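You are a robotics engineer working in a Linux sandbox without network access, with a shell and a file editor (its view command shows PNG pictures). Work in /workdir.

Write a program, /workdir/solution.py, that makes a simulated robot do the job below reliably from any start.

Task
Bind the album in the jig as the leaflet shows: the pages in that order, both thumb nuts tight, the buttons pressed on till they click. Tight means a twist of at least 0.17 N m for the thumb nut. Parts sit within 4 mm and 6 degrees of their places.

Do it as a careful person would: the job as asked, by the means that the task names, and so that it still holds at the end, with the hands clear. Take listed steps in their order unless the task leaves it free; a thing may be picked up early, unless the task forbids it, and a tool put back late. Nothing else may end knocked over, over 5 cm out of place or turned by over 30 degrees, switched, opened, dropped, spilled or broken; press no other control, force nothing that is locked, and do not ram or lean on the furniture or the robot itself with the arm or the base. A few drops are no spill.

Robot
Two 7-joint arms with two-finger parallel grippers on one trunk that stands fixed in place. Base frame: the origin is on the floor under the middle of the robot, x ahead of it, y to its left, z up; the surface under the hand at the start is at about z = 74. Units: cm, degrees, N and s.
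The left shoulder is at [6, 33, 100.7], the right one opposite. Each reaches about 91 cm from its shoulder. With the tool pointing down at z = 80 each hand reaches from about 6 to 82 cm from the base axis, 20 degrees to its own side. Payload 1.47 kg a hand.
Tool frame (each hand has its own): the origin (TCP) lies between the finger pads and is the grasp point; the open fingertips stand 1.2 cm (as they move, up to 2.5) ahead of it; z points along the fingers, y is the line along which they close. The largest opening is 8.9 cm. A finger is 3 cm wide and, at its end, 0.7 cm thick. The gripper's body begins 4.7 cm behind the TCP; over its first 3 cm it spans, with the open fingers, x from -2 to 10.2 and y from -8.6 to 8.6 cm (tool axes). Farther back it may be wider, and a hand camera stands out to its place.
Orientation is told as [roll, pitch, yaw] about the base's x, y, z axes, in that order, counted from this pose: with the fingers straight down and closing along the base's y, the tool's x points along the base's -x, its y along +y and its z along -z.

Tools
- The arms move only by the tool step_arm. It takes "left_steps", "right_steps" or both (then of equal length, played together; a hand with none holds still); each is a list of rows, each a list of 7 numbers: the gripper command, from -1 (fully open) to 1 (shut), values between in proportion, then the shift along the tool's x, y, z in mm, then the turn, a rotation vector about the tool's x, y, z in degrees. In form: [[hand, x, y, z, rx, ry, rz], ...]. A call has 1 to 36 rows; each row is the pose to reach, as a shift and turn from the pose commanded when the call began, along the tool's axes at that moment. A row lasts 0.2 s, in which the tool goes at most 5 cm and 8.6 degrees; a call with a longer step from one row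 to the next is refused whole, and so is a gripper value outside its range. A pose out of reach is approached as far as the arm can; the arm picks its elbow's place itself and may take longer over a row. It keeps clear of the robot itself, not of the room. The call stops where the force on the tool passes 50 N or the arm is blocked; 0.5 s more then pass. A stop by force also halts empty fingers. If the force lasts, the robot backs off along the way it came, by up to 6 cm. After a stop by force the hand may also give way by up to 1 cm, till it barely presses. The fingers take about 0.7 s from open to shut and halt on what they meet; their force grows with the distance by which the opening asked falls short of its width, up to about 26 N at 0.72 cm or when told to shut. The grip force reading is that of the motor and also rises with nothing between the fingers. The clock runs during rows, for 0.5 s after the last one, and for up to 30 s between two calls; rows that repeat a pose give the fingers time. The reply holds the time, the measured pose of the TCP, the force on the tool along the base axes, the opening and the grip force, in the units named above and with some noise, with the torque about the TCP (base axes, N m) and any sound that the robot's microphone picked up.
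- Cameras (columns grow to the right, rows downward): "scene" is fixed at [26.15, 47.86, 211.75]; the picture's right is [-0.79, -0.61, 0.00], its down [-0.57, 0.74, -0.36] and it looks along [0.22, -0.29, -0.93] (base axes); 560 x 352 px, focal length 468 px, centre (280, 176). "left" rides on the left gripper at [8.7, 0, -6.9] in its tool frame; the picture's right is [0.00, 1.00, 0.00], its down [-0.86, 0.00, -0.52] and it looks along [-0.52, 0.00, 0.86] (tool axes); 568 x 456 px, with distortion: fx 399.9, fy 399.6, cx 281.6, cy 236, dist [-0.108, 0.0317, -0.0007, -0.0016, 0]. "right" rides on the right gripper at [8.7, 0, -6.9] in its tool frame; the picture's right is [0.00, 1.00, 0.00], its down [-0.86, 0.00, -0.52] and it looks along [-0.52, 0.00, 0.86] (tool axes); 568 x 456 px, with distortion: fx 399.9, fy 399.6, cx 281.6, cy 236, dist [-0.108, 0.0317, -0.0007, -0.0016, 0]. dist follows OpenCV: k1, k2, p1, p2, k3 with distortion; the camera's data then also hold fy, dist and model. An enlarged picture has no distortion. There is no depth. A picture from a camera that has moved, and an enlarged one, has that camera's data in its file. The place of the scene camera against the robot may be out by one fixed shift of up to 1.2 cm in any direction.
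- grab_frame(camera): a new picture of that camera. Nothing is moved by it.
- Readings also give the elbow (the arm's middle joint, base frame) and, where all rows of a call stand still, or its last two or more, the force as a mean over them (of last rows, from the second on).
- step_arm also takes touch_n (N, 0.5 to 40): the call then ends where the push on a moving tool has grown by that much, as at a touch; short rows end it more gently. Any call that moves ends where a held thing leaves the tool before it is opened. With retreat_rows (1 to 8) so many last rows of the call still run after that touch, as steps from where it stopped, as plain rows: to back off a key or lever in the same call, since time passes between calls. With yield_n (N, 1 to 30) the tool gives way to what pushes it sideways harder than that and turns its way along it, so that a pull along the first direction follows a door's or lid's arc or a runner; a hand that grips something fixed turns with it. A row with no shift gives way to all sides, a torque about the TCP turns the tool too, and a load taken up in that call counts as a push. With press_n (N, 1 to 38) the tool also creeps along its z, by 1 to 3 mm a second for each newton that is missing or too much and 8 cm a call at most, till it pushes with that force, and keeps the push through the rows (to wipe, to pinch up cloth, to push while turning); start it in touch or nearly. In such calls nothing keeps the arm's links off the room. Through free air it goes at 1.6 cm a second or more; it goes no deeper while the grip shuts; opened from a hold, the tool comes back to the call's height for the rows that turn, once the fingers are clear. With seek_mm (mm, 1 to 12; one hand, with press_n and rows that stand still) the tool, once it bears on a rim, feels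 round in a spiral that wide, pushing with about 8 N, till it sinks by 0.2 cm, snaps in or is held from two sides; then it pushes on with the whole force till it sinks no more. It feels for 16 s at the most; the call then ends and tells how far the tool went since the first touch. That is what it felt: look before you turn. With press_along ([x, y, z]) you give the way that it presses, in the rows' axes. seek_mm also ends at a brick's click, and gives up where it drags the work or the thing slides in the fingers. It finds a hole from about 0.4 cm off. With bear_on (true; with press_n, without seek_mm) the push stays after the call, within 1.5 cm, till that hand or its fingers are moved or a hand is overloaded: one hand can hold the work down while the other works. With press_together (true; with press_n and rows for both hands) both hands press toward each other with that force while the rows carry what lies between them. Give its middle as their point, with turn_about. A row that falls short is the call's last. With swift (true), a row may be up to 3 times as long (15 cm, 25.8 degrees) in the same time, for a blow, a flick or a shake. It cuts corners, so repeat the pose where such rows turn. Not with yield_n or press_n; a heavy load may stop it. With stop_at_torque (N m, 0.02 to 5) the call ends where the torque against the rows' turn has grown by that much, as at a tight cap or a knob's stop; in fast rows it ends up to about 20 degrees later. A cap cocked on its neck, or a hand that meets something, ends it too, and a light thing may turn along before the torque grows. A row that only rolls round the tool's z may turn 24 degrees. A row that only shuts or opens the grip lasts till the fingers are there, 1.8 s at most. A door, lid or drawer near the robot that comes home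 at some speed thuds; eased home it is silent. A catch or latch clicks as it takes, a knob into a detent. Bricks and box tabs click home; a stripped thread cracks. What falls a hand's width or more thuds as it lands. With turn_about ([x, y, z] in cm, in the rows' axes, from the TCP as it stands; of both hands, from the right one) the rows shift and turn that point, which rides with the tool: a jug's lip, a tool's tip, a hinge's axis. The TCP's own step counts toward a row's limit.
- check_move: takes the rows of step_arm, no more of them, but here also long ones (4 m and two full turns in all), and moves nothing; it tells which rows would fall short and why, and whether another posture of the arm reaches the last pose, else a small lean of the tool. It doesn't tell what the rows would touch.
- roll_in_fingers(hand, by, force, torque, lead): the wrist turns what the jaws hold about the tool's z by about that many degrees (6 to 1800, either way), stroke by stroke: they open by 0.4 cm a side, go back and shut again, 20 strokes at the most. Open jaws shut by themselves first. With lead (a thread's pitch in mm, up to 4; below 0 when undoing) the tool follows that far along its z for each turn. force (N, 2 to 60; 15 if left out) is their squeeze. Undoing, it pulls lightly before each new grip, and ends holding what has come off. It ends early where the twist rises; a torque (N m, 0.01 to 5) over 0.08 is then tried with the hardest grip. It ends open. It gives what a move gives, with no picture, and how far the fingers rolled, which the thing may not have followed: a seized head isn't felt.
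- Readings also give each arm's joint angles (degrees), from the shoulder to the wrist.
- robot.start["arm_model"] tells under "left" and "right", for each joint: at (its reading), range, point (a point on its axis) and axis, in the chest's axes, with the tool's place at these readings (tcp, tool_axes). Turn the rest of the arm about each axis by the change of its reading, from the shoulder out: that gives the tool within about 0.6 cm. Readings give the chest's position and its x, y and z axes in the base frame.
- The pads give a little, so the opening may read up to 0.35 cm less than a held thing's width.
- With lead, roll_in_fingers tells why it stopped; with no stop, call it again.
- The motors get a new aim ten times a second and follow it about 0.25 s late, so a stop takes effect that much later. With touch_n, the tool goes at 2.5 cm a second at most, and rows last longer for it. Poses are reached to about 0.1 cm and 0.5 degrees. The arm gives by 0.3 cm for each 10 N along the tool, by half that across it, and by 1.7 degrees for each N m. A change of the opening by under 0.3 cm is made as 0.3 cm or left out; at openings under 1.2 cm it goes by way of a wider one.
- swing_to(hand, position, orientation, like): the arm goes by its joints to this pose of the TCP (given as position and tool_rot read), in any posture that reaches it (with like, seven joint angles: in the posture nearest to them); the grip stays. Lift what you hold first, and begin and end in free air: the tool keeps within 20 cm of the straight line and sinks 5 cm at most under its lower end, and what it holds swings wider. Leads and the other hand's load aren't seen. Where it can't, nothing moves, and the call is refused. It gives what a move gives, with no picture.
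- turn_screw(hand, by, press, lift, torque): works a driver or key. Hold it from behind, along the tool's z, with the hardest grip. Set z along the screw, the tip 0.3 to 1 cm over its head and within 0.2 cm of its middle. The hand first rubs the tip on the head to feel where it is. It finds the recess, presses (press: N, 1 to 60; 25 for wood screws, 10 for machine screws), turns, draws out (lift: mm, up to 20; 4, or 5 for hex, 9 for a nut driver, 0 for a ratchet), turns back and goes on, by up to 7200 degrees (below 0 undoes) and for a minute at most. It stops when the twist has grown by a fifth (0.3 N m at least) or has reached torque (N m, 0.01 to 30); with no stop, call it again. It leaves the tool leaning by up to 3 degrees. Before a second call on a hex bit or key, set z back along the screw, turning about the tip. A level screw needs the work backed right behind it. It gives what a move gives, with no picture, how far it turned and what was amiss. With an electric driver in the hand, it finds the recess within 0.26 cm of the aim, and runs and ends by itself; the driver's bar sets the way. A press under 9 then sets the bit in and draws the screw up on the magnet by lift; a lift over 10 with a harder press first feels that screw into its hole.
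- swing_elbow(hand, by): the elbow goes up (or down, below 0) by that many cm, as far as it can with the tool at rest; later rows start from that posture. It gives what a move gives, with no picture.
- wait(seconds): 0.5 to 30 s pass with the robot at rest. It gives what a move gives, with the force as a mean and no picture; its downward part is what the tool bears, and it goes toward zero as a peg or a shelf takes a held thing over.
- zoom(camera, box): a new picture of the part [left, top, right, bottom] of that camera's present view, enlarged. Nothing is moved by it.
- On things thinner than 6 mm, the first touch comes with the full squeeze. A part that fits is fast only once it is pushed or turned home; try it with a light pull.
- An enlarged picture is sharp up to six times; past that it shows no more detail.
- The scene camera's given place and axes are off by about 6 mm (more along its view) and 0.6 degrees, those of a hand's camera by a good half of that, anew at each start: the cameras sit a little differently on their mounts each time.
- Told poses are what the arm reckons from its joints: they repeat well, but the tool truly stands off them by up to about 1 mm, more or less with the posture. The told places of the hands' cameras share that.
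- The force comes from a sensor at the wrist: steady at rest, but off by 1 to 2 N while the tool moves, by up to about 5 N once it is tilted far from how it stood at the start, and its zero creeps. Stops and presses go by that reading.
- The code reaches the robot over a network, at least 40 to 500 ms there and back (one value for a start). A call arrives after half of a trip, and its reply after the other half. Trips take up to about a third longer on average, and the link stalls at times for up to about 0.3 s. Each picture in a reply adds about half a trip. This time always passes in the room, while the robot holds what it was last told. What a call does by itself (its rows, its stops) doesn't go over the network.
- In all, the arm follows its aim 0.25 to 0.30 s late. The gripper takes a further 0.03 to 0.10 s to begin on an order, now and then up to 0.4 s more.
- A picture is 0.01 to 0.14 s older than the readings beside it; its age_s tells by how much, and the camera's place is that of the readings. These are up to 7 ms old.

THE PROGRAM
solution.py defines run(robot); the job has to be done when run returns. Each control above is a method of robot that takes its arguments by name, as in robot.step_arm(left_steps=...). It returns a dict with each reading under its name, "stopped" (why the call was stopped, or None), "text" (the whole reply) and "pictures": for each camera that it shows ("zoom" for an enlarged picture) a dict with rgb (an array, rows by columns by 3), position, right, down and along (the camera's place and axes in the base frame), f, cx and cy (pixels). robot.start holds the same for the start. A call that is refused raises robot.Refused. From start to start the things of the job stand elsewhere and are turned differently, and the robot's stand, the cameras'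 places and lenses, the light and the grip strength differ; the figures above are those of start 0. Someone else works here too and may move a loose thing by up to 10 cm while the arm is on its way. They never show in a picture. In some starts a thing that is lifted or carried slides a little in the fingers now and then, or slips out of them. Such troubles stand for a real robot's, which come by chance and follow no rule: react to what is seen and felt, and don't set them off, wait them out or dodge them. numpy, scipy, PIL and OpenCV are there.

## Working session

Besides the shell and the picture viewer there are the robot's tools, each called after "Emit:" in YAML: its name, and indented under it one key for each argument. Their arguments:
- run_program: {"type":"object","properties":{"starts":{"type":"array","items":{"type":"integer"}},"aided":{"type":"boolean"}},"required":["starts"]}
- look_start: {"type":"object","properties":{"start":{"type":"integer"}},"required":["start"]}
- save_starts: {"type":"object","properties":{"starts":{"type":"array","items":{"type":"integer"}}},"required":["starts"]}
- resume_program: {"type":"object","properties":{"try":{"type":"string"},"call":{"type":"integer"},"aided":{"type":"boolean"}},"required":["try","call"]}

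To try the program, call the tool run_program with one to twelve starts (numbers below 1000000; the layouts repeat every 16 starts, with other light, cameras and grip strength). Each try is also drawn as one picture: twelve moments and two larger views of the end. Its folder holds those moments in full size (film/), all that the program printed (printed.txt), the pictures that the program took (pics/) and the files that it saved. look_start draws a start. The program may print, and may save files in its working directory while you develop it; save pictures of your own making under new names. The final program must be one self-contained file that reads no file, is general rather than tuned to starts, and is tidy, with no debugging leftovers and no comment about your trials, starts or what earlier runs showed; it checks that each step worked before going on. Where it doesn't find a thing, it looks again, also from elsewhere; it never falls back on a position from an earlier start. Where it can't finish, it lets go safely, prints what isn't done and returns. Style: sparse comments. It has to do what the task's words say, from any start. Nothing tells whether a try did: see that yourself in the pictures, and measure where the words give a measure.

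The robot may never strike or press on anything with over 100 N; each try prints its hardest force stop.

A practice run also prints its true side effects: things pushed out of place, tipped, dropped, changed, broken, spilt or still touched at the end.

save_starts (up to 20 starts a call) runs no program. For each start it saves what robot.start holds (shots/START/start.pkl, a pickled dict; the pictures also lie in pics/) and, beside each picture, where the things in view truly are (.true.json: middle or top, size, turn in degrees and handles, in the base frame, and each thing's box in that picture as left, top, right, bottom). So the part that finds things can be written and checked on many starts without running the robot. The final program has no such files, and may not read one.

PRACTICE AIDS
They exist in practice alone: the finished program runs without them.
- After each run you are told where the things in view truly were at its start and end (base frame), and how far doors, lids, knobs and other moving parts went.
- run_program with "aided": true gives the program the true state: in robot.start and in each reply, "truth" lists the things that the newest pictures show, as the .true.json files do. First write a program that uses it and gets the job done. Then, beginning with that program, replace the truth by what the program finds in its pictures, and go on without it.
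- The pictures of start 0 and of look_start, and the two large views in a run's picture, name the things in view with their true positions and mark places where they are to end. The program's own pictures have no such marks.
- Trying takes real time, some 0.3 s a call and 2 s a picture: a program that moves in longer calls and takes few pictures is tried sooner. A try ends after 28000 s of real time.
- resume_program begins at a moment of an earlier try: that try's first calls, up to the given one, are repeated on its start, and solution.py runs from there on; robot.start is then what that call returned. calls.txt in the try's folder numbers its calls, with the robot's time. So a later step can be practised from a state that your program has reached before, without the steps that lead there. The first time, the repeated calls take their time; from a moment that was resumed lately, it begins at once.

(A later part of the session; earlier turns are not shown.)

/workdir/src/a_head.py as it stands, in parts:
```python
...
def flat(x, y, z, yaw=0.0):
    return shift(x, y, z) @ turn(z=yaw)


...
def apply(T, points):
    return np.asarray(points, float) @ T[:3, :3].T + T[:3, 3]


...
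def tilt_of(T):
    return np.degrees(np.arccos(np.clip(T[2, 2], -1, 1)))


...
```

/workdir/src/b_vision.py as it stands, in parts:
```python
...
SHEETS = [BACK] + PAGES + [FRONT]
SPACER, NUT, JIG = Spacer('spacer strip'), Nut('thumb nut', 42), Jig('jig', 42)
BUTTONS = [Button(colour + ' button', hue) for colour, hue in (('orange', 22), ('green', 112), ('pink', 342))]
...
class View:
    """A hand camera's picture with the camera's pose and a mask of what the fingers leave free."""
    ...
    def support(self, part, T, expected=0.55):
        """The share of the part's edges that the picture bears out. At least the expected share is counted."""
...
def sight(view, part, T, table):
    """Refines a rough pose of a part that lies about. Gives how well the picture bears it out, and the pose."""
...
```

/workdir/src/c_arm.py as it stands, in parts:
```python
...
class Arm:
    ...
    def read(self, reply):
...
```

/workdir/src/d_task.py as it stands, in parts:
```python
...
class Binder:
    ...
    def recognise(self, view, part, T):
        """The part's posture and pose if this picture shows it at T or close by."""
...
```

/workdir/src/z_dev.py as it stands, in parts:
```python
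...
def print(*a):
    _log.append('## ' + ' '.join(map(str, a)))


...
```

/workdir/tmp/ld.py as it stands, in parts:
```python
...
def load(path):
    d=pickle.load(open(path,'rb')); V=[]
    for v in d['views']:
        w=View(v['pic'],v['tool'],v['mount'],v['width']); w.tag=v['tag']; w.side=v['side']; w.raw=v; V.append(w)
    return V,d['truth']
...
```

```bash
cd /workdir && sed -n 1,300p src/d_task.py
```

```text
# The job

SURVEY = [(62, -20), (62, 6), (62, 34)]
WIDER = [(66, 46), (66, 20), (66, -6), (66, -32), (46, 46), (46, 20), (46, -6), (46, -32), (34, 6)]


def leaflet():
    """The parts in their order, each with the poses that it may take in the back cover's frame."""
    steps, z = [(BACK, [np.eye(4)])], BACK.thickness
    for sheet in PAGES + [FRONT]:
        steps += [(SPACER, [flat(POST_X, 0, z, yaw) for yaw in (90, -90)]), (sheet, [shift(z=z + SPACER.height)])]
        z += SPACER.height + sheet.thickness
    steps += [(NUT, [flat(POST_X, y, z, yaw) for yaw in range(0, 360, 30)]) for y in (-POST_Y, POST_Y)]
    return steps + [(button, [flat(STUD_X, y, z, yaw) for yaw in (90, -90)]) for button, y in zip(BUTTONS, (-3, 0, 3))]


def seats_in_reach(arm, album, part, seats):
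    return [seat for seat in seats if arm.can(album @ seat @ part.grasp(), POST_TOP + 2 - seat[2, 3])]


def handiest(arm, album, part, seats):
    return min(seats_in_reach(arm, album, part, seats) or seats, key=lambda seat: abs(arm.winding(album @ seat @ DOWN)))


class Stuck(Exception):
    """A step could not be done."""


class Amiss(Exception):
    """This try has failed: the part has to be put down or looked for, and taken anew."""


class Binder:
    def __init__(self, robot):
        self.robot = robot
        self.arms = [Arm(robot, side) for side in ('left', 'right')]
        self.arm = None
        self.table = 74.0
        self.places, self.fitted = {}, []
        # The back cover's place: as first measured, and as the last close look showed it.
        self.anchor = self.album = None
        self.adrift = self.jolted = False
        self.begin(None, [np.eye(4)])

    def begin(self, part, seats):
        self.part, self.seats, self.stack = part, seats, seats[0][2, 3]
        self.spot, self.bumps, self.tries = None, [], 0

    # Getting about

    def transfer(self, arm, T):
        T, high = arm.within_reach(T, 0.3), self.table + 16
        if gap(arm.aim, T) > 8 or abs(arm.joints[2]) > 45:
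            if arm.aim[2, 3] < high - 0.5:
                arm.rise(high - arm.aim[2, 3])
            arm.swing(arm.within_reach(shift(z=max(0, high - T[2, 3])) @ T, 1.0))
        arm.travel(T, lambda P: self.table + 11)

    def park(self, arm):
        self.transfer(arm, flat(40, 38 * np.sign(arm.shoulder[1]), self.table + 22, 180) @ DOWN)

    def move(self, arm, T):
        """Brings an empty hand to T, with the other one out of the way."""
        for other in self.arms:
            if other is not arm and self.arm in (None, other):
                self.park(other)
        self.arm = arm
        self.transfer(arm, T)

    def skyline(self, T, radius):
        """How high things may stand within this radius of T."""
        x, y = np.abs(apply(inv(self.anchor), T[:3, 3])[:2] - [[0, 0], [POST_X, 0]]).T
        if self.stack and np.hypot(x[1], max(0, y[1] - POST_Y)) < radius + 1.5:
            return JIG_PLATE + POST_TOP + 0.2
        if np.hypot(max(0, x[0] - 7), max(0, y[0] - 4.7)) < radius:
            return max(2.1, JIG_PLATE + self.stack + 0.9)
        return 2.1

    def carry(self, T):
        """Keeps the held part just over whatever is on its way."""
        def floor(P):
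            hang = P[2, 3] - self.part.lowest(P @ self.arm.hold)
            return self.table + self.skyline(P, radius) + 0.8 + hang

        radius = max(self.part.radius, 3) + 1 + abs(self.arm.hold[0, 3])
        self.arm.travel(self.arm.within_reach(T, 0.3), floor)

    # Finding things

    def overlook(self, point, yaw=180):
        arm = self.arms[int(point[1] < 0)]
        T = flat(*point, self.table + 24, yaw) @ DOWN @ turn(y=14)
        arm.opening = arm.span
        self.move(arm, shift(*(point - aimed_at(T @ arm.mount, self.table))) @ T)
        return arm.look()

    def survey(self):
        views = [self.overlook(np.array(point)) for point in SURVEY]
        for part in [JIG, SPACER, NUT] + SHEETS + BUTTONS:
            self.places[part] = distinct([match for view in views for match in detect(view, part, 24, self.table)])

    def unclaimed(self, part, matches):
        """Leaves out the parts of this kind that are known to lie elsewhere or are fitted."""
        known = self.places[part] + [T for kind, T in self.fitted if kind is part is NUT]
        return [(support, T) for support, T in matches if all(gap(T, P) > 1.7 for P in known)]

    def identify(self, part, near, find):
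        """The posture and pose of the best match that find gives, if there is one."""
        matches = [(support - 0.01 * gap(T, near), posture, T) for posture in (part.postures if self.tries else [part])
                   for support, T in self.unclaimed(part, find(posture))]
        return matches and strongest(matches)[1:]

    def search(self, part, near):
        """Looks round the place where the part was last, and then over the whole table."""
        def lying(posture):
            return self.unclaimed(part, detect(view, posture, 24, self.table))

        def fallen(posture):
            matches = lying(posture)
            return matches if matches and part.period else matches + hunt(view, posture, near[:2, 3], self.table)

        for yaw in (180, 120, 240) if near is not None else ():
            view = self.overlook(near[:2, 3], yaw)
            if found := self.identify(part, near, fallen):
                return found
        if self.places[part]:
            return part, self.places[part].pop(0)
        for point in SURVEY + WIDER:
            view = self.overlook(np.array(point))
            if found := self.identify(part, shift(*point), lying):
                return found
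        raise Stuck('the %s was not found' % part.name)

    def recognise(self, view, part, T):
        """The part's posture and pose if this picture shows it at T or close by."""
        def find(posture):
            support, seen = sight(view, posture, T, self.table)
            likely = support > posture.sure - 0.1 * (tilt_of(seen) > 10) and posture.looks_right(view, seen)
            others = [] if likely and support > 0.8 else detect(view, posture, 14, self.table)
            return [(support, seen)] + others if likely else others

        return self.identify(part, T, find)

    # Getting ready

    def free_spot(self, yaw=180):
        return flat(self.anchor[0, 3] - 21, self.anchor[1, 3], self.table, yaw)

    def feel_table(self, arm):
        arm.opening = 2.0
        T = shift(z=fingertip(arm.opening)) @ self.free_spot() @ DOWN
        self.move(arm, shift(z=1.2) @ T)
        if not arm.play(arm.line(arm.aim, shift(z=-1.2) @ T, 0.1), touch_n=2):
            self.table = arm.pose[2, 3] - fingertip(arm.width)

    def calibrate(self, arm):
        """Corrects the camera's mount from three looks at a sheet, with the hand rolled between them."""
        def misfit(p):
            for view in views:
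                view.camera = view.tool @ nudged(arm.mount, p[:6])
            points = apply(flat(*p[6:8], self.table + TRAY, p[8]), marks)
            return np.r_[np.ravel([view.project(points) - seen for view, seen in zip(views, pixels)]), p[:6] / 0.4]

        marks = np.array([[x, y, 0.25] for x in (-7, 0, 7) for y in (-4.7, 4.7)])
        sheets = [(part, T) for part in SHEETS[1:] for T in self.places[part][:1]]
        arm.opening = arm.span
        for part, T in 2 * sorted(sheets, key=lambda sheet: -arm.slack(sheet[1] @ DOWN))[:3]:
            views, pixels = [], []
            for roll in (120, 0, -120):
                self.move(arm, flat(*T[:2, 3], self.table + 12, arm.bearing(T) + 180 + roll) @ DOWN)
                views.append(arm.look())
                planes = [shift(z=z) @ T for z in (-0.6, -0.3, 0, 0.3, 0.6)]
                rough = candidates(views[-1], part, planes, 4, part.cell, 1) or [T]
                support, seen = strongest(settle(views[-1], part, P) for P in rough)
                if support < 0.7:
                    break
                pixels.append(views[-1].project(apply(seen, marks)))
            else:
                result = least_squares(misfit, np.r_[np.zeros(6), T[:2, 3], yaw_of(T)])
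                if np.abs(result.fun).max() < 2.5:
                    arm.mount = nudged(arm.mount, result.x[:6])
                    return
        raise Stuck('the %s camera could not be checked' % arm.side)

    def find_jig(self):
        arm, T = self.arms[0], self.anchor
        for _ in range(3):
            arm.opening = arm.span
            self.move(arm, flat(*T[:2, 3], self.table + 17, arm.bearing(T) + 180) @ DOWN @ shift(-4) @ turn(y=14))
            found = self.recognise(arm.look(), JIG, flat(*T[:2, 3], self.table, yaw_of(T)))
            if found and gap(found[1], T) < 3:
                seen = max(JIG.twins(found[1]), key=lambda P: P[:2, 0] @ self.anchor[:2, 0])
                self.anchor = self.album = flat(*seen[:2, 3], self.table + JIG_PLATE, yaw_of(seen))
                self.adrift = False
                return
            _, T = found or self.search(JIG, None)
        raise Stuck('the jig was not found')

    def awkwardness(self, album):
        """Grows with the steps that an arm can't reach, and with the spine lying away from the robot."""
        able = [sum(bool(seats_in_reach(arm, album, *step)) for arm in self.arms) for step in leaflet()]
        return sum((100, 1, 0)[count] for count in able) - 6 * album[0, 0]

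    def prepare(self):
        self.survey()
        self.anchor = min(JIG.twins(self.search(JIG, None)[1] @ shift(z=JIG_PLATE)), key=self.awkwardness)
        self.places[JIG] = []
        self.feel_table(self.arms[0])
        self.calibrate(self.arms[0])
        self.find_jig()
        self.calibrate(self.arms[1])

    # Taking and putting down

    def obstacles(self):
        """Points on top of the known things, and where the fingers have met something."""
        things = self.fitted + [(JIG, self.anchor @ shift(z=-JIG_PLATE))]
        things += [(part, T) for part, places in self.places.items() for T in places]
        posts = [apply(self.anchor, arc(POST_X, y, POST_TOP, POST_RADIUS)[:, :3]) for y in (-POST_Y, POST_Y) if self.fitted]
        return np.vstack([apply(T, part.edges()[:, :3]) for part, T in things] + posts + self.bumps)

    def opening(self):
        return min(self.arm.span, self.part.width + (0.5 if self.bumps else self.part.play))

    def clash(self, tool, points):
        """How far over this pose the points would stop the hand. It widens from the fingertips upwards."""
        x, y, z = apply(inv(tool), points).T
        over = fingertip(self.opening()) - z - np.maximum(0, np.abs(y) - self.opening() / 2 - 0.9) / 0.45
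        return over[(np.abs(x) < 2.0) & (np.abs(y) > self.part.width / 2 - 0.1)].max(initial=0)

    def grasps(self, arm, T):
        """The tool poses in which this arm can take the part at T, each with what it costs."""
        part, tilt, outward = self.part, lean_of(T), turn(z=arm.bearing(T) - yaw_of(T))[:3, 0]
        middle = shift(*apply(T, [0, 0, part.height / 2]))
        # A long part that leans is followed as far as the arm can; the hand leans to reach further.
        for slide, follow in product(part.slides, (1, 0.6, 0.3) if part.period and tilt_of(T) > 2 else (0,)):
            base = middle @ turn(*follow * tilt) @ turn(z=yaw_of(T))
            base = nudged(base, np.r_[slide * T[:3, 0], 0, 0, 0]) @ shift(z=0.015 * (1 - follow) * tilt_of(T) - part.height / 2)
            for lean in range(0, part.most_lean + 1, 3):
                tool = base @ part.grasp(turn(lean * outward[1], -lean * outward[0]))
                if arm.can(tool):
                    askew = lean * (1 + abs(outward[1])) + (1 - follow) * np.degrees(abs(T[2, 1]))
                    yield tool, lean + slide > 0, askew + 4 * slide + 30 * (0 < follow < 1) + abs(arm.winding(tool)) / 60
                    break

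    def plan_grasp(self, T, change=1000):
        """The best arm, tool pose and pose of the part for taking it at T. change is the cost of changing arms."""
        options, points = [], self.obstacles()
        for arm in self.arms:
            detour = 0 if seats_in_reach(arm, self.anchor, self.part, self.seats) else 20
            for twin in self.part.twins(T):
                for tool, makeshift, cost in self.grasps(arm, twin):
                    cost += max(detour, 25 * makeshift) + 100 * self.clash(tool, points) + change * (arm is not self.arm)
                    options.append((cost, arm, tool, twin))
        if not options:
            raise Stuck('the %s is out of reach' % self.part.name)
        return min(options, key=lambda option: option[0])[1:]

    def approach(self):
        """Looks at the part from high and low over it. Gives both views with the poses seen in them,
        or nothing if the part lies so differently that the hand has to come anew."""
        part, looks = self.part, []
        arm, tool, _ = self.plan_grasp(self.spot, 0.5)
        higher = 1.5 * (self.tries % 3)
        for low in (False, True):
            if low:
                arm.opening = self.opening()
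                arm.travel(arm.within_reach(shift(z=3 + higher) @ tool, 0.3), lambda P, z=arm.aim[2, 3]: z - 0.1,
                           **({'touch_n': 8} if self.tries else {}))
            else:
                arm.opening = arm.span
                height = max(7, self.table + 11 - tool[2, 3]) + higher
                self.move(arm, shift(z=height) @ tool @ shift(0 if part.period else -4))
            view, before = arm.look(), self.spot
            found = self.recognise(view, part.proper, before)
            if not found:
                raise Amiss
            self.part, self.spot = found
            best, better, _ = self.plan_grasp(self.spot)
            turned = low and part.period and np.abs(offset(tool, better)[3:]).max() > 15
            if self.part is not part or best is not arm or gap(self.spot, before) > 1.5 or turned:
                return None
            tool = better
            looks.append((view, self.spot))
        return looks

    def take(self):
        """Grips the part. False if it was hard to get at, so that it sits badly in the fingers."""
        looks = None
        for _ in range(4):
            looks = looks or self.approach()
        if not looks:
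            raise Amiss
        arm, part, (view, T), level = self.arm, self.part, looks[1], True
        if not part.period:
            tops = [apply(seen, [0, 0, part.height]) for _, seen in looks]
            T = shift(*(crossing([view.camera[:3, 3] for view, _ in looks], tops) - tops[1])) @ T
            z = self.table + min(part.levels, key=lambda z: abs(self.table + z - T[2, 3]))
```

```bash
cd /workdir && sed -n 300,600p src/d_task.py; cat src/z_dev.py
```

```text
            z = self.table + min(part.levels, key=lambda z: abs(self.table + z - T[2, 3]))
            level = tilt_of(T) < 8 and abs(T[2, 3] - z) < 0.3
            if level:
                T = fit(view, part, flat(*T[:2, 3], z, yaw_of(T)), [0.3, 0.3, 0, 0, 0, 0])
        best, tool, T = self.plan_grasp(T)
        if best is not arm:
            raise Amiss
        if np.abs(offset(arm.aim, tool)[3:]).max() > 3:
            arm.travel(shift(z=arm.aim[2, 3] - tool[2, 3]) @ tool, lambda P: 0, touch_n=8)
        height = arm.sink(tool, 0.0, [0.0])
        if height < min(part.height - part.grip_z - 0.2, 0.65) and self.grip():
            arm.hold = inv(arm.pose) @ T
            arm.hold[1, 3] = 0
            miss = part.grasp() @ arm.hold
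            return tilt_of(miss) < 8 and abs(miss[0, 3]) < 1 if part.period else level and tilt_of(miss) < 2 and height < 0.25
        self.bumps.append(apply(tool, [[0, side * (part.width / 2 + 0.6), fingertip(arm.opening) - 0.6] for side in (-1, 1)]))
        arm.rise(4)
        raise Amiss

    def grip(self):
        """Shuts the fingers on the part, and opens them again if they hold something else or nothing."""
        arm, width = self.arm, self.part.width
        arm.set_opening(width - 0.9)
        if abs(arm.width - width) < 0.3:
            arm.held = arm.width
        else:
            arm.set_opening(width + self.part.play)
        return bool(arm.held)

    def release(self):
        self.spot = self.arm.pose @ self.arm.hold
        self.arm.set_opening(self.part.width + 1.0)
        self.arm.rise(6.5)

    def put_down(self, yaw=180):
        """Lays the part on the free spot, where both arms reach it."""
        tool = self.free_spot(yaw) @ self.part.grasp()
        tool = shift(z=self.table - self.part.lowest(tool @ self.arm.hold)) @ tool
        self.carry(shift(z=2.5) @ tool)
        self.arm.sink(tool, -0.6, [0.3, 0.0], 2.5)
        self.release()
        self.spot, self.bumps = flat(*self.spot[:2, 3], self.table, yaw_of(self.spot) if self.part.radius > 3 else yaw), []

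    def tip_over(self, foot, middle):
        """Gives the round part that stands at foot, with its middle this high, a quarter turn.
        The hand leans so far that it grips with a corner of its fingers."""
        def tool(z, pitch):
            return foot @ shift(z=z) @ DOWN @ turn(y=pitch) @ corner

        arm, pitches = self.arm, np.linspace(-14, 72, 12)
        corner = shift(1.65 - 0.94 * middle, 0, 0.15 + 0.35 * middle - fingertip(self.part.width))
        arm.arrive(arm.line(arm.aim, tool(3.5, pitches[0]), 2) + [tool(3.5, pitch) for pitch in pitches])
        arm.sink(tool(middle, pitches[-1]), 0.0, [0.0])
        if not self.grip():
            arm.rise(4)
            raise Amiss
        arm.hold = inv(arm.pose) @ foot
        arm.arrive([tool(3.5, pitch) for pitch in pitches[::-1]])
        arm.sink(tool(0, pitches[0]), DISC / 2, [0.6, 1.1], 2.5)
        arm.set_opening(self.part.width + 1.0)
        arm.rise(3)

    def turn_up(self):
        """Sets a round part down and turns it upright; from its rim it may come to lie upside down instead."""
        yaw = 90 * np.sign(self.arm.shoulder[1])
        self.put_down(yaw)
        if isinstance(self.part, Upturned):
            self.tip_over(self.spot, DISC / 2)
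        self.tip_over(self.spot, self.part.proper.radius)

    # Fitting things

    def over_seat(self, seat):
        """The tool's pose with the held part on this seat."""
        return self.album @ seat @ inv(self.arm.hold)

    def look_at_load(self):
        """Measures how the part sits in the fingers. Gives the view."""
        arm, part, view = self.arm, self.part, self.arm.look()
        freedom = [0.3, 0.1, 0.2, 1 if part.radius > 5 else 0.05, 2, 1] if part.period else [0.3, 0.1, 0.02, 0, 0, 0]
        T = view.tool @ arm.hold
        support, seen = best_fit(view, part, T, freedom, [np.eye(4)], 0.3)
        if support < 0.75 and part.period:
            slides = [pose([x, 0, z, 0, pitch, 0])
                      for x in (0, -0.5, 0.5, -1, 1) for z in (0, -0.3) for pitch in (0, -5, 5, -10, 10)]
            support, seen = best_fit(view, part, T, freedom, slides, 0.3)
        if support < 0.55:
            raise Amiss
        arm.hold = inv(view.tool) @ seen
        if tilt_of(part.grasp() @ arm.hold) > 8 or (not part.period and abs(arm.hold[0, 3]) > 0.17):
            raise Amiss
        return view

    def find_album(self, view, mark, base, freedom):
        """Measures the album by a mark that has the pose base in it."""
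        starts = [shift(x, y) for x in (0, -0.2, 0.2) for y in (0, -0.2, 0.2)]
        support, T = best_fit(view, mark, self.anchor @ base, freedom, starts, 0.02)
        if support < 0.45:
            self.adrift = True
            raise Amiss
        self.album = T @ inv(base)

    def find_posts(self, view, foot):
        sides = (np.sign(self.seats[0][1, 3]),) if self.part is NUT else (-1, 1)
        self.find_album(view, Posts(foot, sides), np.eye(4), [0.3, 0.3, 0.03, 0, 0, len(sides) - 1])

    def peek(self, seat, height, back, out=0.0):
        """Holds the part beside its seat, where one picture shows both. Gives it with the part masked out."""
        self.carry(self.album @ shift(-out, 0, height) @ seat @ inv(self.arm.hold) @ shift(-back))
        view = self.look_at_load()
        T = view.tool @ self.arm.hold
        view.hide(apply(T, self.part.edges(view.eye(T))[:, :3]), 4)
        return view

    def on_seat(self, T, across, height):
        miss = offset(self.album @ self.seats[0], T)
        turned = self.part.period and max(tilt_of(T), abs(wrap(yaw_of(T) - yaw_of(self.album @ self.seats[0]), self.part.period)))
        return np.hypot(*miss[:2]) < across and abs(miss[2]) < height and turned < (1.5 if self.part is BACK else 4)

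    def seated(self, T):
        return self.on_seat(T, 0.35, 0.25 if self.part is BACK else 0.5)

    def check(self, seat):
        """Lets go and looks whether the part sits where it belongs."""
        self.release()
        part, view = self.part, self.arm.look()
        freedom = [0.5, 0.5, 0.3, 2, 2, 2] if part.period else [0.3, 0.3, 0.03, 0, 0, 0]
        support, self.spot = best_fit(view, part, self.album @ seat, freedom, [np.eye(4)], 0.3)
        if support < 0.55 or not self.seated(self.spot):
            raise Amiss

    def lay_back(self, seat):
        self.find_album(self.peek(seat, 4.5, 0.2), JIG, shift(z=-JIG_PLATE), [0.3, 0.3, 0.03, 0, 0, 1])
        self.arm.hover(self.over_seat(seat), 1.1)
        self.arm.sink(self.over_seat(seat), -0.2, [0.5, 0.0], 4)
        self.check(seat)

    def pass_tips(self, seat, back, out=0.0):
        """Brings the part's holes over the posts and a little way down them."""
        arm, tips = self.arm, POST_TOP - self.stack
        for _ in range(3):
            self.find_posts(self.peek(seat, tips + 1.5, back, out), self.stack)
            arm.hover(self.over_seat(seat), tips + 0.5)
            if arm.sink(self.over_seat(seat), tips - 0.9, [tips, tips - 0.5 * (self.part is NUT)]) < tips - 0.28:
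                return
            arm.rise(1)
        raise Amiss

    def thread(self, seat):
        arm, part = self.arm, self.part
        self.pass_tips(seat, *((3.5, 3.0) if part is SPACER else (7.8 - part.grip_x + POST_X,)))
        for attempt in range(6):
            if attempt or part is not SPACER:
                view = self.look_at_load()
                holes = apply(inv(self.album) @ arm.pose @ arm.hold, [0 if part is SPACER else POST_X, 0, 0])[2]
                if holes > POST_TOP - 0.25:
                    raise Amiss
                if holes + part.thickness < POST_TOP - 0.3:
                    self.find_posts(view, holes + part.thickness)
            if arm.sink(self.over_seat(seat), -0.2, [POST_TOP - THREAD - self.stack, 0.0]) < 0.2:
                break
            arm.rise(0.3)
        self.check(seat)

    def screw_on(self, seat):
        arm = self.arm
        if not self.on_seat(arm.pose @ arm.hold, 0.4, 1.0):
            self.pass_tips(seat, 5.0)
        tight = False
        for _ in range(6):
            if not tight and (arm.pose @ arm.hold)[2, 3] > (self.album @ seat)[2, 3] - 0.3:
                tight = arm.roll(1800)
        self.check(seat)
        if not tight:
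            raise Amiss

    def snug(self):
        """Tightens both nuts once more: drawing one down eases the other."""
        for part, seats in leaflet():
            if part is NUT:
                self.tighten(seats)

    def tighten(self, seats):
        for _ in range(3):
            arm = min(self.arms, key=lambda arm: (not seats_in_reach(arm, self.anchor, NUT, seats), arm is not self.arm))
            T = self.album @ handiest(arm, self.anchor, NUT, seats)
            arm.opening = NUT.width + 1.2
            self.move(arm, shift(z=4) @ T @ NUT.grasp())
            support, seen = best_fit(arm.look(), NUT, T, [0.3, 0.3, 0.03, 0, 0, 0], [np.eye(4)])
            tight = arm.sink((seen if support > 0.55 else T) @ NUT.grasp(), 0.0, [0.0]) < 0.4 and arm.roll(360)
            arm.set_opening(NUT.width + 1.2)
            arm.rise(6.5)
            if tight:
                return
        raise Stuck('a thumb nut could not be tightened')

    def feel_for_stud(self, T):
        """Sets the button down at T and round it till the stud enters its socket. Failing that, where it went deepest."""
        arm, heights = self.arm, {}
        for at in ((0, 0), (-0.2, 0), (0.2, 0), (0.1, 0.17), (-0.1, -0.17), (-0.1, 0.17), (0.1, -0.17), None):
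            there = T @ shift(*(at or min(heights, key=heights.get)))
            arm.hover(there, 0.8)
            heights[at] = arm.sink(there, -0.2, [0.4, 0.1])
            if heights[at] < 0.2:
                return True
        return False

    def press_on(self, seat):
        arm, part = self.arm, self.part
        self.find_album(self.peek(seat, 2.5, 4), FRONT, shift(z=self.stack - FRONT.thickness), [0.3, 0.3, 0.1, 1, 1, 1])
        entered = self.feel_for_stud(self.over_seat(seat))
        if arm.press(20):
            return self.release()
        self.jolted = True
        if not entered:
            raise Amiss
        self.check(seat)
        arm.opening = 0.0
        top = self.spot @ shift(z=part.height + fingertip(0)) @ DOWN
        arm.hover(top, 0.6)
        clicked = arm.sink(top, -0.4, [0.0]) < 0.4 and arm.press(26)
        arm.rise(6.5)
        if not clicked:
            raise Amiss

    def fit_part(self):
        neat = self.take()
        arm, part = self.arm, self.part
        if not (part is NUT and self.on_seat(arm.pose @ arm.hold, 0.4, 1.0)):
            arm.rise(1.5)
            if part is not part.proper:
                self.turn_up()
                raise Amiss
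            if not (neat and seats_in_reach(arm, self.anchor, part, self.seats)):
                raise Amiss
        way = {BACK: self.lay_back, NUT: self.screw_on}.get(part, self.press_on if part in BUTTONS else self.thread)
        way(handiest(arm, self.anchor, part, self.seats))

    def install(self, part, seats):
        """Tries until the part is on one of its seats."""
        self.begin(part, seats)
        for self.tries in range(14):
            try:
                if self.arm.held:
                    self.put_down()
                    if self.adrift:
                        self.find_jig()
                else:
                    self.part, self.spot = self.search(part, self.spot)
                if not (part.period and self.seated(self.spot)):
                    self.fit_part()
            except Slipped:
                self.spot = self.arm.pose @ self.arm.hold
            except (Amiss, Blocked):
                continue
            else:
                if part is BACK:
                    self.anchor = self.album = flat(*self.spot[:2, 3], self.anchor[2, 3], yaw_of(self.spot))
                self.fitted.append((part, self.anchor @ seats[0]))
                return
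        raise Stuck('the %s could not be fitted' % part.name)

    def clear_off(self):
        if self.arm is not None:
            with suppress(Slipped, Blocked, self.robot.Refused):
                if self.arm.held:
                    self.put_down()
            with suppress(Slipped, Blocked, self.robot.Refused):
                if self.arm.held:
                    self.arm.sink(self.arm.aim, self.table + 2 - self.arm.aim[2, 3], [])
                    self.release()
                self.park(self.arm)


def run(robot):
    binder, steps = Binder(robot), leaflet()
    try:
        binder.prepare()
        for part, seats in steps:
            if part is BUTTONS[0]:
                binder.snug()
            binder.install(part, seats)
        if binder.jolted:
            binder.snug()
    except (Stuck, Blocked, robot.Refused) as reason:
        print('Stopped: %s. Not fitted: %s.' % (reason, ', '.join(part.name for part, _ in steps[len(binder.fitted):])))
    binder.clear_off()


import pickle, time, traceback, sys
_run = globals().get("_run", run)
_views, _fits, _log = [], [], []


class _Robot:
    def __init__(s, robot):
        s._r = robot; s.start = robot.start; s.Refused = robot.Refused; s.n = s.t = 0; s.truth = robot.start.get('truth')
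    def __getattr__(s, name):
        f = getattr(s._r, name)
        def call(**kw):
            r = f(**kw); s.n += 1; s.t = r.get('time_s', s.t)
            s.truth = r.get('truth', s.truth)
            side = 'left' if 'left_steps' in kw or kw.get('hand') == 'left' else 'right'
            if 'left_position' in r:
                opts = {k: v for k, v in kw.items() if 'steps' not in k}
                _log.append('%d t=%.0f %s %s %s n=%d %s %s w=%.2f F=%s M=%s J=%s stop=%s' % (s.n, r['time_s'], name, side[0], opts, len(kw.get(side + '_steps', [])), r[side + '_position'], r[side + '_tool_rot'], r[side + '_width'], r[side + '_ft_force'], r[side + '_torque'], [round(j) for j in r[side + '_joint angles']], r['stopped']))
                extra = {k: v for k, v in r.items() if not k.startswith(('left', 'right', 'chest')) and k not in ('text', 'time_s', 'stopped', 'pictures', 'truth')}
                if extra: _log.append('     ' + str(extra))
                if name != 'step_arm' or 'press_n' in kw or 'short' in r['text']: _log.append('     TEXT ' + ' | '.join(l for l in r['text'].split('\n') if not l.startswith(('left', 'right', 'chest'))))
            else:
                _log.append('%d %s %s view=%d' % (s.n, name, kw, len(_views)))
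            return r
        return call


_look = Arm.look
def _look2(self):
    got = {}
    self.catch_up()
    grab = self.robot.grab_frame
    class R:
        def grab_frame(s, **kw):
            r = grab(**kw); got['pic'] = r['pictures'][self.side]; return r
        def __getattr__(s, name): return getattr(robot, name)
    robot, self.robot = self.robot, R()
    try: v = _look(self)
    finally: self.robot = robot
    v.index = len(_views)
    pic = dict(got['pic']); pic['rgb'] = np.array(pic['rgb'], np.uint8)
    f = sys._getframe(1)
    _views.append(dict(pic=pic, tool=v.tool, mount=self.mount, width=self.width, side=self.side, tag=f.f_code.co_name + '<' + f.f_back.f_code.co_name, truth=robot.truth, call=robot.n, fits={}))
    return v
Arm.look = _look2

def _fmt(v):
    if isinstance(v, Part): return v.name.split()[0] + ('' if v.proper is v else '/' + type(v).__name__)
    if isinstance(v, Arm): return v.side[0]
    if isinstance(v, View): return 'v%d' % v.index
    if isinstance(v, np.ndarray) and v.shape == (4, 4):
        W = v @ DOWN if v[2, 2] < -0.5 else v
        return '<%.2f %.2f %.2f y%.1f t%.1f>' % (*W[:3, 3], yaw_of(W), tilt_of(W))
    if isinstance(v, np.ndarray): return str(np.round(v, 2).tolist())
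    if isinstance(v, (list, tuple)): return '(' + ','.join(map(_fmt, v[:6])) + ')'
    if isinstance(v, (float, np.floating)): return '%.2f' % v
    return str(v)


def _keep(view, part, T, q):
    if hasattr(view, 'index'):
        _views[view.index]['fits'][part.name] = dict(T=T, q=q, posture=type(part).__name__, foot=getattr(part, 'foot', None), sides=getattr(part, 'sides', None))


def _trace(owner, name, enter=None, leave=None):
    f = getattr(owner, name)
    def g(self, *a, **k):
        if enter: _log.append('## > %s %s' % (name, _fmt(enter(self, *a))))
        try:
            r = f(self, *a, **k)
        except (Amiss, Blocked, Slipped, Stuck) as e:
            if not hasattr(e, 'told'):
                e.told = True; tb = traceback.extract_tb(e.__traceback__)[-1]
                _log.append('## !! %s %s in %s:%d (%s) hold=%s' % (type(e).__name__, e, tb.name, tb.lineno, name, _fmt(self.arm.hold) if getattr(self, 'arm', None) else ''))
                _events.append('%s:%s@%d' % (_state[0], tb.name, _state[1].n))
            raise
        if leave: _log.append('## < %s %s' % (name, _fmt(leave(self, r, *a))))
        return r
    setattr(owner, name, g)


_events, _state = [], ['', None]
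_best_fit = best_fit
def best_fit(view, part, T, *a):
    q, P = _best_fit(view, part, T, *a); _keep(view, part, P, q)
    _log.append('##   fit %s %s q=%.2f d=%s' % (_fmt(view), _fmt(part), q, _fmt(offset(np.eye(4), inv(T) @ P))))
    return q, P


def _recognised(b, r, view, part, T):
    if r: _keep(view, r[0], r[1], 0)
    return [view, *r, view.support(*r)] if r else [view, part, None, sight(view, part, T, b.table)]


def _installing(b, part, seats):
    _state[0] = '%d%s' % (len(b.fitted), _fmt(part))
    _log.append('## STATE ' + repr(dict(step=len(b.fitted), table=float(b.table), anchor=b.anchor.tolist(), album=b.album.tolist(), side=b.arm.side,
        mounts=[a.mount.tolist() for a in b.arms], places={p.name: [T.tolist() for T in v] for p, v in b.places.items()}, fitted=[T.tolist() for _, T in b.fitted])))
    return [len(b.fitted), part]


_trace(Binder, 'install', _installing)
_trace(Binder, 'survey', None, lambda b, r: ' '.join('%s:%d' % (_fmt(p), len(v)) for p, v in b.places.items()))
_trace(Binder, 'feel_table', None, lambda b, r, arm: b.table)
_trace(Binder, 'calibrate', lambda b, arm: _state.append(arm.mount) or arm, lambda b, r, arm: offset(_state[-1], arm.mount))
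_trace(Binder, 'find_jig', None, lambda b, r: b.anchor)
_trace(Binder, 'search', None, lambda b, r, part, near: [part, near, r])
_trace(Binder, 'recognise', None, _recognised)
_trace(Binder, 'take', None, lambda b, r: [b.arm, r, b.arm.width, offset(np.eye(4), b.part.grasp() @ b.arm.hold)])
_trace(Binder, 'put_down', lambda b, *a: b.part, lambda b, r, *a: b.spot)
_trace(Binder, 'find_album', None, lambda b, r, *a: offset(b.anchor, b.album))
_trace(Binder, 'look_at_load', None, lambda b, r: offset(np.eye(4), b.part.grasp() @ b.arm.hold))
_trace(Binder, 'check', None, lambda b, r, seat: offset(b.album @ seat, b.spot))
_trace(Arm, 'press', None, lambda a, r, f: [r, f, a.pose, a.force])
_trace(Binder, 'turn_up', lambda b: b.part)
_trace(Binder, 'tighten', lambda b, s: '')
for _n in ('fit_part', 'prepare', 'clear_off'): _trace(Binder, _n)
_trace(Arm, 'sink', None, lambda a, r, T, end, *x: [r, 'to', end, offset(T, a.pose)[[0, 1, 3, 4, 5]], a.force])
_trace(Arm, 'roll', None, lambda a, r, by: [r, a.pose])

_print = print
def print(*a):
    _log.append('## ' + ' '.join(map(str, a)))


def run(robot):
    t0 = time.time()
    r = _state[1] = _Robot(robot)
    try:
        _run(r)
    except Exception:
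        _log.append('## ' + traceback.format_exc()); _print(traceback.format_exc()[-400:])
    finally:
        pickle.dump(dict(views=_views, truth=robot.start.get('truth')), open('data.pkl', 'wb'))
        open('log.txt', 'w').write('\n'.join(_log) + '\n')
        _print('calls', r.n, 'real %.0f s' % (time.time() - t0), '|', 'sim %s' % r.t, ' '.join(_events), *[l for l in _log if l.startswith('## Stopped')])
```

```bash
cd /workdir && cat tmp/ld.py tmp/t21.py tmp/stress.py tmp/mkresume.py tmp/zt.py tmp/mo.py tmp/an.py; ls runs | tail -60; ls tmp/*.pkl
```

```text
import sys,pickle,glob,time
exec(open('src/a_head.py').read()); exec(open('src/b_vision.py').read())
def load(path):
    d=pickle.load(open(path,'rb')); V=[]
    for v in d['views']:
        w=View(v['pic'],v['tool'],v['mount'],v['width']); w.tag=v['tag']; w.side=v['side']; w.raw=v; V.append(w)
    return V,d['truth']
def overlay(view,items,scale=2,crop=None):
    im=cv2.resize(view.rgb.astype(np.uint8)[:,:,::-1],None,fx=scale,fy=scale,interpolation=cv2.INTER_CUBIC)
    allp=[]
    for part,T in items:
        px=view.project(apply(T,part.edges(view.eye(T))[:,:3])); ok=view.sample(view.free,px)>0
        for p in (px[ok]+.5)*scale-.5: cv2.circle(im,(int(p[0]*16),int(p[1]*16)),14,(255,0,255),-1,cv2.LINE_AA,4)
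        allp.append(px[ok])
    if crop:
        c=(np.vstack(allp).mean(0)*scale).astype(int); im=cv2.getRectSubPix(im,crop,(float(c[0]),float(c[1])))
    return im
def tile(ims,cols,path):
    H=max(i.shape[0] for i in ims);W=max(i.shape[1] for i in ims); rows=(len(ims)+cols-1)//cols
    M=np.zeros((rows*H,cols*W,3),np.uint8)
    for k,i in enumerate(ims): M[k//cols*H:k//cols*H+i.shape[0],k%cols*W:k%cols*W+i.shape[1]]=i
    cv2.imwrite(path,M)
exec(open('tmp/ld.py').read())
D=pickle.load(open('tmp/nuts.pkl','rb')); rng=np.random.default_rng(0); bad=0; n=0; E=[]; Q=[]
kinds=sys.argv[1].split(',')
for d in D:
    if d['kind'] not in kinds: continue
    part={p.name.split()[0]:p for p in BUTTONS+[NUT]}[d['kind']]
    v=d['v']; view=View(v['pic'],v['tool'],v['mount'],v['width'])
    c=[t for t in v['truth'] if t['name'].startswith(d['kind'])]
    if not c: continue
    t=min(c,key=lambda t:np.hypot(*(np.array(t['centre'][:2])-v['tool'][:2,3])))
    C=np.array(t['centre'])
    if np.hypot(*(C[:2]-v['tool'][:2,3]))>6: continue
    row=[]
    for k in range(3):
        T=flat(*(C[:2]+rng.uniform(-.3,.3,2)),C[2]-part.height/2+rng.uniform(-.2,.2))
        q,S=sight(view,part,T,d['table']); ok=q>part.sure-0.1*(tilt_of(S)>10) and part.looks_right(view,S)
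        e=apply(S,[0,0,part.height*.55])-C; n+=1; bad+=not ok
        if ok: E.append(e); Q.append(q)
        row.append((ok,round(q,2),np.round(e,2).tolist(),round(tilt_of(S))))
    if not all(r[0] and np.hypot(*r[2][:2])<.3 for r in row): print(d['run'],d['i'],t['tilt'],str(row).replace('np.','').replace('True_','T').replace('False_','F').replace(' ',''))
print(n,bad,np.abs(E).mean(0).round(3),np.percentile(Q,[0,5,25,50]).round(2))


_drop = dict(armed=None, left=0, rng=None, mode=0)
_carry0, _hover0, _install0, _run0 = Binder.carry, Arm.hover, Binder.install, run


def _carry1(b, T):
    if _drop['left'] and not _drop['armed']:
        _drop['left'] -= 1
        _drop['armed'] = 'carry' if _drop['rng'].random() < 0.8 else 'wait'
    return _carry0(b, T)


def _hover1(a, T, h):
    if _drop['armed'] == 'wait': _drop['armed'] = 'hover'
    return _hover0(a, T, h)


def _retighten(b):
    for seats in [s for p, s in leaflet() if p is NUT]:
        arm = b.arm
        ok = seats_in_reach(arm, b.anchor, NUT, seats)
        if not ok: continue
        tool = b.album @ min(ok, key=lambda s: abs(arm.winding(b.anchor @ s @ DOWN))) @ NUT.grasp()
        arm.opening = 3.6
        b.move(arm, shift(z=4) @ tool)
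        h = arm.sink(tool, 0.0, [0.0])
        r = arm.roll(90)
        _log.append('## RETIGHTEN h=%.2f %s' % (h, ' | '.join(l for l in arm.reply['text'].split('\n') if not l.startswith(('left', 'right', 'chest')))))
        arm.set_opening(3.6); arm.rise(6)


def _install1(b, part, seats):
    step, rng = len(b.fitted), _drop['rng']
    p = STRESS(step, _drop['mode'])
    _drop['left'] = int(p) + (rng.random() < p % 1); _drop['armed'] = None
    _install0(b, part, seats)
    if step == 12 and RETIGHTEN: _retighten(b)


Binder.carry, Arm.hover, Binder.install = _carry1, _hover1, _install1


class _Dropper:
    def __init__(s, r): s._r = r
    def __getattr__(s, n): return getattr(s._r, n)
    def step_arm(s, **kw):
        key = [k for k in kw if 'steps' in k][0]; rows = kw[key]
        if _drop['armed'] in ('carry', 'hover') and len(rows) >= 4:
            _log.append('## DROP in ' + _drop['armed']); _drop['armed'] = None
            k = int(_drop['rng'].integers(1, len(rows))); grip = rows[0][0]
            rows = [list(r) for r in rows[:k + 3]]
            for r in rows[k:]: r[0] = max(-1, grip - 0.4)
            s._r.step_arm(**{key: rows})
            r = dict(s._r.step_arm(**{key: [[grip, 0, 0, 0, 0, 0, 0]]})); r['stopped'] = 'dropped'
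            return r
        return s._r.step_arm(**kw)


def run(robot):
    seed = int(abs(np.array(robot.start['pictures']['left']['rgb'], float)).sum()) % 100003
    _drop['rng'] = np.random.default_rng(seed); _drop['mode'] = seed % 2
    _log.append('## MODE %d' % _drop['mode'])
    _run0(_Dropper(robot))


RETIGHTEN = True
def STRESS(step, mode):
    if mode == 0: return 0.8 if step in (0, 2, 4, 6, 8, 10) else 0.35 if step < 11 else 0.5
    return 0.3 if step in (8, 10) else 0.0 if step < 11 else 1.0
# mkresume.py run step: writes tmp/resume.py, prints the call to resume from
import sys,re,pickle,numpy as np
exec(open('src/a_head.py').read()); exec(open('src/b_vision.py').read()); exec(open('src/c_arm.py').read())
run,step=sys.argv[1],int(sys.argv[2]); L=open(f'runs/{run}/log.txt').read().split('\n')
for l in L:
    m=re.match(r'(\d+) t=',l)
    if m: last=int(m.group(1))
    if l.startswith('## STATE'):
        st=eval(l[l.index('{'):])
        if st['step']==step: break
class R: start=pickle.load(open('shots/%d/start.pkl'%(int(run.split('start')[1].split('_')[0])%16),'rb'))
arms=[{a:(np.array(v).tolist() if not isinstance(v,str) else v) for a,v in Arm(R,s).__dict__.items() if a in('side','span','shoulder','length','wrist','sense')} for s in('left','right')]
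open('tmp/resume.py','w').write(f'''

def resumed(robot):
    st, consts = {st!r}, {arms!r}
    b = Binder.__new__(Binder); b.robot = robot; b.arms = []
    for c, m in zip(consts, st['mounts']):
        a = Arm.__new__(Arm); a.__dict__.update(c); a.shoulder = np.array(a.shoulder); a.robot = robot
        a.read(robot.start); a.aim = a.pose; a.opening = a.width; a.held = 0.0; a.hold = None; a.mount = np.array(m); b.arms.append(a)
    b.table, b.album, b.anchor, b.adrift = st['table'], np.array(st['album']), np.array(st['anchor']), False
    b.arm = b.arms[st['side'] == 'right']
    b.fitted = [(s[0], np.array(T)) for s, T in zip(leaflet(), st['fitted'])]
    b.places = {{p: [np.array(T) for T in st['places'][p.name]] for p in [JIG, SPACER, NUT] + SHEETS + BUTTONS}}
    return b


def run(robot):
    b = resumed(robot)
    for step in leaflet()[{step}:{sys.argv[3] if len(sys.argv)>3 else ''}]:
        b.install(*step)
    b.clear_off()
''')
print('resume at call',last,'step',step)
# zt.py cols size run:idx:kind ... raw crop round the true place of the nearest such part
exec(open('tmp/ld.py').read())
ims=[]; C={}; W=int(sys.argv[2])
for a in sys.argv[3:]:
    run,i,kind=a.split(':')
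    if run not in C: C={run:pickle.load(open(f'runs/{run}/data.pkl','rb'))['views']}
    d=C[run][int(i)]; v=View(d['pic'],d['tool'],d['mount'],d['width'])
    c=[t for t in d['truth'] if t['name'].startswith(kind)]; c=[t for t in c if t['tilt']] or c
    if not c: print(a,'none'); continue
    t=min(c,key=lambda t:np.hypot(*(np.array(t['centre'][:2])-v.tool[:2,3])))
    print(a[9:],d['tag'][:4],t['centre'],t['tilt'],t['size'],end='; ')
    c=v.project(np.array(t['centre'],float)); s=260/W
    im=overlay(v,[],s); im=cv2.getRectSubPix(im,(260,260),tuple(map(float,c*s))); cv2.putText(im,a[9:],(2,12),0,.45,(0,255,255)); ims.append(im)
tile(ims,int(sys.argv[1]),'tmp/a.png')
# mo.py cols scale run:idx ... raw views with their fits
exec(open('tmp/ld.py').read())
P={p.name:p for p in SHEETS+BUTTONS+[SPACER,NUT,JIG]}; ims=[]; C={}
for a in sys.argv[3:]:
    run,i=a.split(':'); raw=i.endswith('r'); i=int(i.rstrip('r'))
    if run not in C: C={run:pickle.load(open(f'runs/{run}/data.pkl','rb'))['views']}
    d=C[run][i]; v=View(d['pic'],d['tool'],d['mount'],d['width'])
    im=overlay(v,[] if raw else [(P[n],f['T']) for n,f in d['fits'].items() if n in P],float(sys.argv[2])); cv2.putText(im,a[4:]+' '+d['tag'].split('<')[0],(4,im.shape[0]-8),0,.5,(0,255,255),1); ims.append(im)
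tile(ims,int(sys.argv[1]),'tmp/a.png')
# an.py run...: prints only what is out of the ordinary
import sys,re,numpy as np
for run in sys.argv[1:]:
    print('==',run); n=0; step=''; out=[]; low={}
    for l in open(f'runs/{run}/log.txt'):
        m=re.match(r'(\d+) ',l)
        if m: n=int(m.group(1))
        say=None
        if 'leant' in l or 'fell short' in l or 'crack' in l or 'thud' in l: say=l.strip()[-110:]
        m=re.search(r'F=(\[.*?\])',l)
        if m and 'press_n' not in l and 'roll_in' not in l and np.linalg.norm(eval(m.group(1)))>6: say='force '+m.group(1)
        m=re.search(r'stop=(.*)',l)
        if m and not re.search('None|changed by as much|twist at the wrist rose to',m.group(1)): say='stop '+m.group(1)[:60]
        if l.startswith('## > install'): step=l[13:].strip('()\n')
        if l.startswith('## !!') and 'fit_part:' not in l: say=l[3:].split('hold')[0]
        if l.startswith('## > put_down'): say='put_down'
        m=re.match(r'##   fit (\S+) (\S+) q=(\S+) d=(.*)',l)
        if m:
            q,d=float(m.group(3)),np.array(eval(m.group(4))); k=m.group(2) if m.group(2) in('posts','jig','thumb','spacer') else 'button' if m.group(2) in('orange','green','pink') else 'sheet'
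            low[k]=min(low.get(k,1),q)
            if q<0.65 or np.abs(d[:3]).max()>0.22 or np.abs(d[3:]).max()>2: say=l[5:].strip()
        m=re.match(r'## < sink \((\S+?),to,(\S+?),(\[.*?\])',l)
        if m:
            h,e,d=float(m.group(1)),float(m.group(2)),eval(m.group(3))
            ok={0.0:(-.15,.15),-0.2:(-.25,.2),-0.6:(-.4,.2),0.2:(.1,.8)}.get(e,(e-.15,e+.15))
            if not ok[0]<=h<=ok[1] or np.abs(d[:2]).max()>.13: say='sink %.2f to %.2f %s'%(h,e,d[:2])
        m=re.match(r'## < recognise \((v\d+),(\w+),(None|<.*?>),(.*)\)',l)
        if m and (m.group(3)=='None' or float(m.group(4))<0.76): say=l[5:].strip()
        m=re.match(r'## < check (.*)',l)
        if m and np.abs(eval(m.group(1))[:3]).max()>0.22: say=l[5:].strip()
        if say: print(' ',n,step,re.sub(r'(?<![0-9])0\.(?=[0-9])','.',say.replace(', ',',')))
    print('  lowest',low)
010_start7
011_start7
012_start7
013_start0
013_start7
014_start7
015_start12
015_start2
016_start12
017_start19
017_start20
017_start22
017_start24
018_start19
018_start20
018_start22
018_start24
018_start27
018_start31
019_start32
019_start33
019_start34
019_start37
019_start39
019_start40
019_start41
019_start42
019_start45
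019_start46
021_start0
021_start10
021_start13
021_start2
021_start45
021_start5
022_start48
022_start49
022_start50
022_start51
022_start52
022_start53
022_start54
022_start56
022_start57
022_start58
022_start60
022_start61
023_start53
024_start53
025_start53
026_start53
027_start0
027_start12
027_start2
027_start8
028_start0
028_start12
028_start2
028_start8
tmp
tmp/buttons.pkl
tmp/calL.pkl
tmp/calR.pkl
tmp/nuts.pkl
```

```bash
cd /workdir && cat > tmp/t31.py <<'EOF'
# recognise() with all postures on stored close views of round parts, against the truth
import sys
exec(open('tmp/ld.py').read()); exec(open('src/c_arm.py').read()); exec(open('src/d_task.py').read())
def binder(table,tries=1):
    b=Binder.__new__(Binder); b.table=table; b.places={p:[] for p in [JIG,SPACER,NUT]+SHEETS+BUTTONS}; b.fitted=[]; b.tries=tries; return b
P={p.name.split()[0]:p for p in BUTTONS+[NUT]}
def truthof(v,kind):
    c=[t for t in v['truth'] or [] if t['name'].startswith(kind)]
    return c and min(c,key=lambda t:np.hypot(*(np.array(t['centre'][:2])-v['tool'][:2,3])))
if __name__=='__main__':
    D=pickle.load(open('tmp/nuts.pkl','rb')); rng=np.random.default_rng(0); n=bad=0; t0=time.time()
    for d in D[int(sys.argv[1])::int(sys.argv[2])]:
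        part=P[d['kind']]; v=d['v']; t=truthof(v,d['kind'])
        if not t: continue
        C=np.array(t['centre'])
        if np.hypot(*(C[:2]-v['tool'][:2,3]))>6: continue
        view=View(v['pic'],v['tool'],v['mount'],v['width']); b=binder(d['table'])
        T=flat(*(C[:2]+rng.uniform(-.3,.3,2)),C[2]-part.height/2+rng.uniform(-.2,.2))
        r=b.recognise(view,part,T); n+=1
        if r: e=apply(r[1],[0,0,r[0].height*.55])-C
        if not r or r[0] is not part or np.hypot(*e[:2])>.3:
            bad+=1; print(d['run'],d['i'],d['kind'],'tilt',t['tilt'],t['size'],'->',r and (type(r[0]).__name__,round(view.support(*r),2),np.round(e,2).tolist(),round(tilt_of(r[1]))), 'own %.2f'%sight(view,part,T,d['table'])[0])
    print(n,bad,time.time()-t0)
EOF
python3 -c "
import pickle;D=pickle.load(open('/workdir/tmp/nuts.pkl','rb'));print(len(D))"
(OMP_NUM_THREADS=1 python3 tmp/t31.py 0 2 > tmp/o1.txt 2>&1 &  OMP_NUM_THREADS=1 python3 tmp/t31.py 1 2 > tmp/o2.txt 2>&1; wait); cat tmp/o1.txt tmp/o2.txt
```

```text
168
018_start20 71 thumb tilt 23 [2.5, 2.5, 1.3] -> ('Upturned', 0.97, [-0.05, 0.18, 0.31], 14) own 0.96
018_start20 93 pink tilt 0 [2.0, 1.9, 0.9] -> ('Button', 0.86, [0.35, 0.31, 0.69], 0) own 0.89
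019_start37 71 thumb tilt 25 [2.5, 2.5, 1.3] -> ('Upturned', 0.95, [0.01, 0.29, 0.44], 17) own 0.95
019_start37 74 thumb tilt 25 [2.5, 2.5, 1.3] -> ('Upturned', 0.95, [0.01, 0.25, 0.46], 18) own 0.95
019_start37 77 thumb tilt 25 [2.5, 2.5, 1.3] -> ('Upturned', 0.95, [0.02, 0.27, 0.48], 18) own 0.95
019_start37 80 thumb tilt 25 [2.5, 2.5, 1.3] -> ('Upturned', 0.95, [0.03, 0.25, 0.47], 18) own 0.95
019_start37 83 thumb tilt 25 [2.5, 2.5, 1.3] -> ('Upturned', 0.95, [-0.02, 0.27, 0.41], 16) own 0.95
019_start37 86 thumb tilt 25 [2.5, 2.5, 1.3] -> ('Upturned', 0.95, [0.03, 0.22, 0.47], 18) own 0.95
019_start37 89 thumb tilt 25 [2.5, 2.5, 1.3] -> ('Upturned', 0.95, [-0.01, 0.31, 0.44], 17) own 0.95
019_start37 92 thumb tilt 25 [2.5, 2.5, 1.3] -> ('Upturned', 0.95, [0.01, 0.29, 0.51], 18) own 0.95
019_start37 98 thumb tilt 25 [2.5, 2.5, 1.3] -> ('Upturned', 0.95, [0.01, 0.25, 0.43], 16) own 0.95
019_start46 64 thumb tilt 0 [2.5, 2.5, 1.3] -> ('Nut', 0.9, [-0.32, -0.06, -0.21], 19) own 0.90
72 12 191.57364916801453
018_start19 87 pink tilt 0 [2.0, 1.9, 0.9] -> ('Button', 0.88, [0.34, -0.32, 0.72], 0) own 0.91
019_start37 72 thumb tilt 25 [2.5, 2.5, 1.3] -> ('Upturned', 0.94, [0.04, 0.24, 0.45], 31) own 0.93
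019_start37 78 thumb tilt 25 [2.5, 2.5, 1.3] -> ('Upturned', 0.93, [-0.04, 0.34, 0.34], 31) own 0.93
019_start37 81 thumb tilt 25 [2.5, 2.5, 1.3] -> ('OnEdge', 0.91, [-0.37, -0.16, -0.11], 51) own 0.88
019_start37 90 thumb tilt 25 [2.5, 2.5, 1.3] -> ('OnEdge', 0.94, [-0.16, -0.08, 0.24], 49) own 0.90
72 5 204.12470316886902
```

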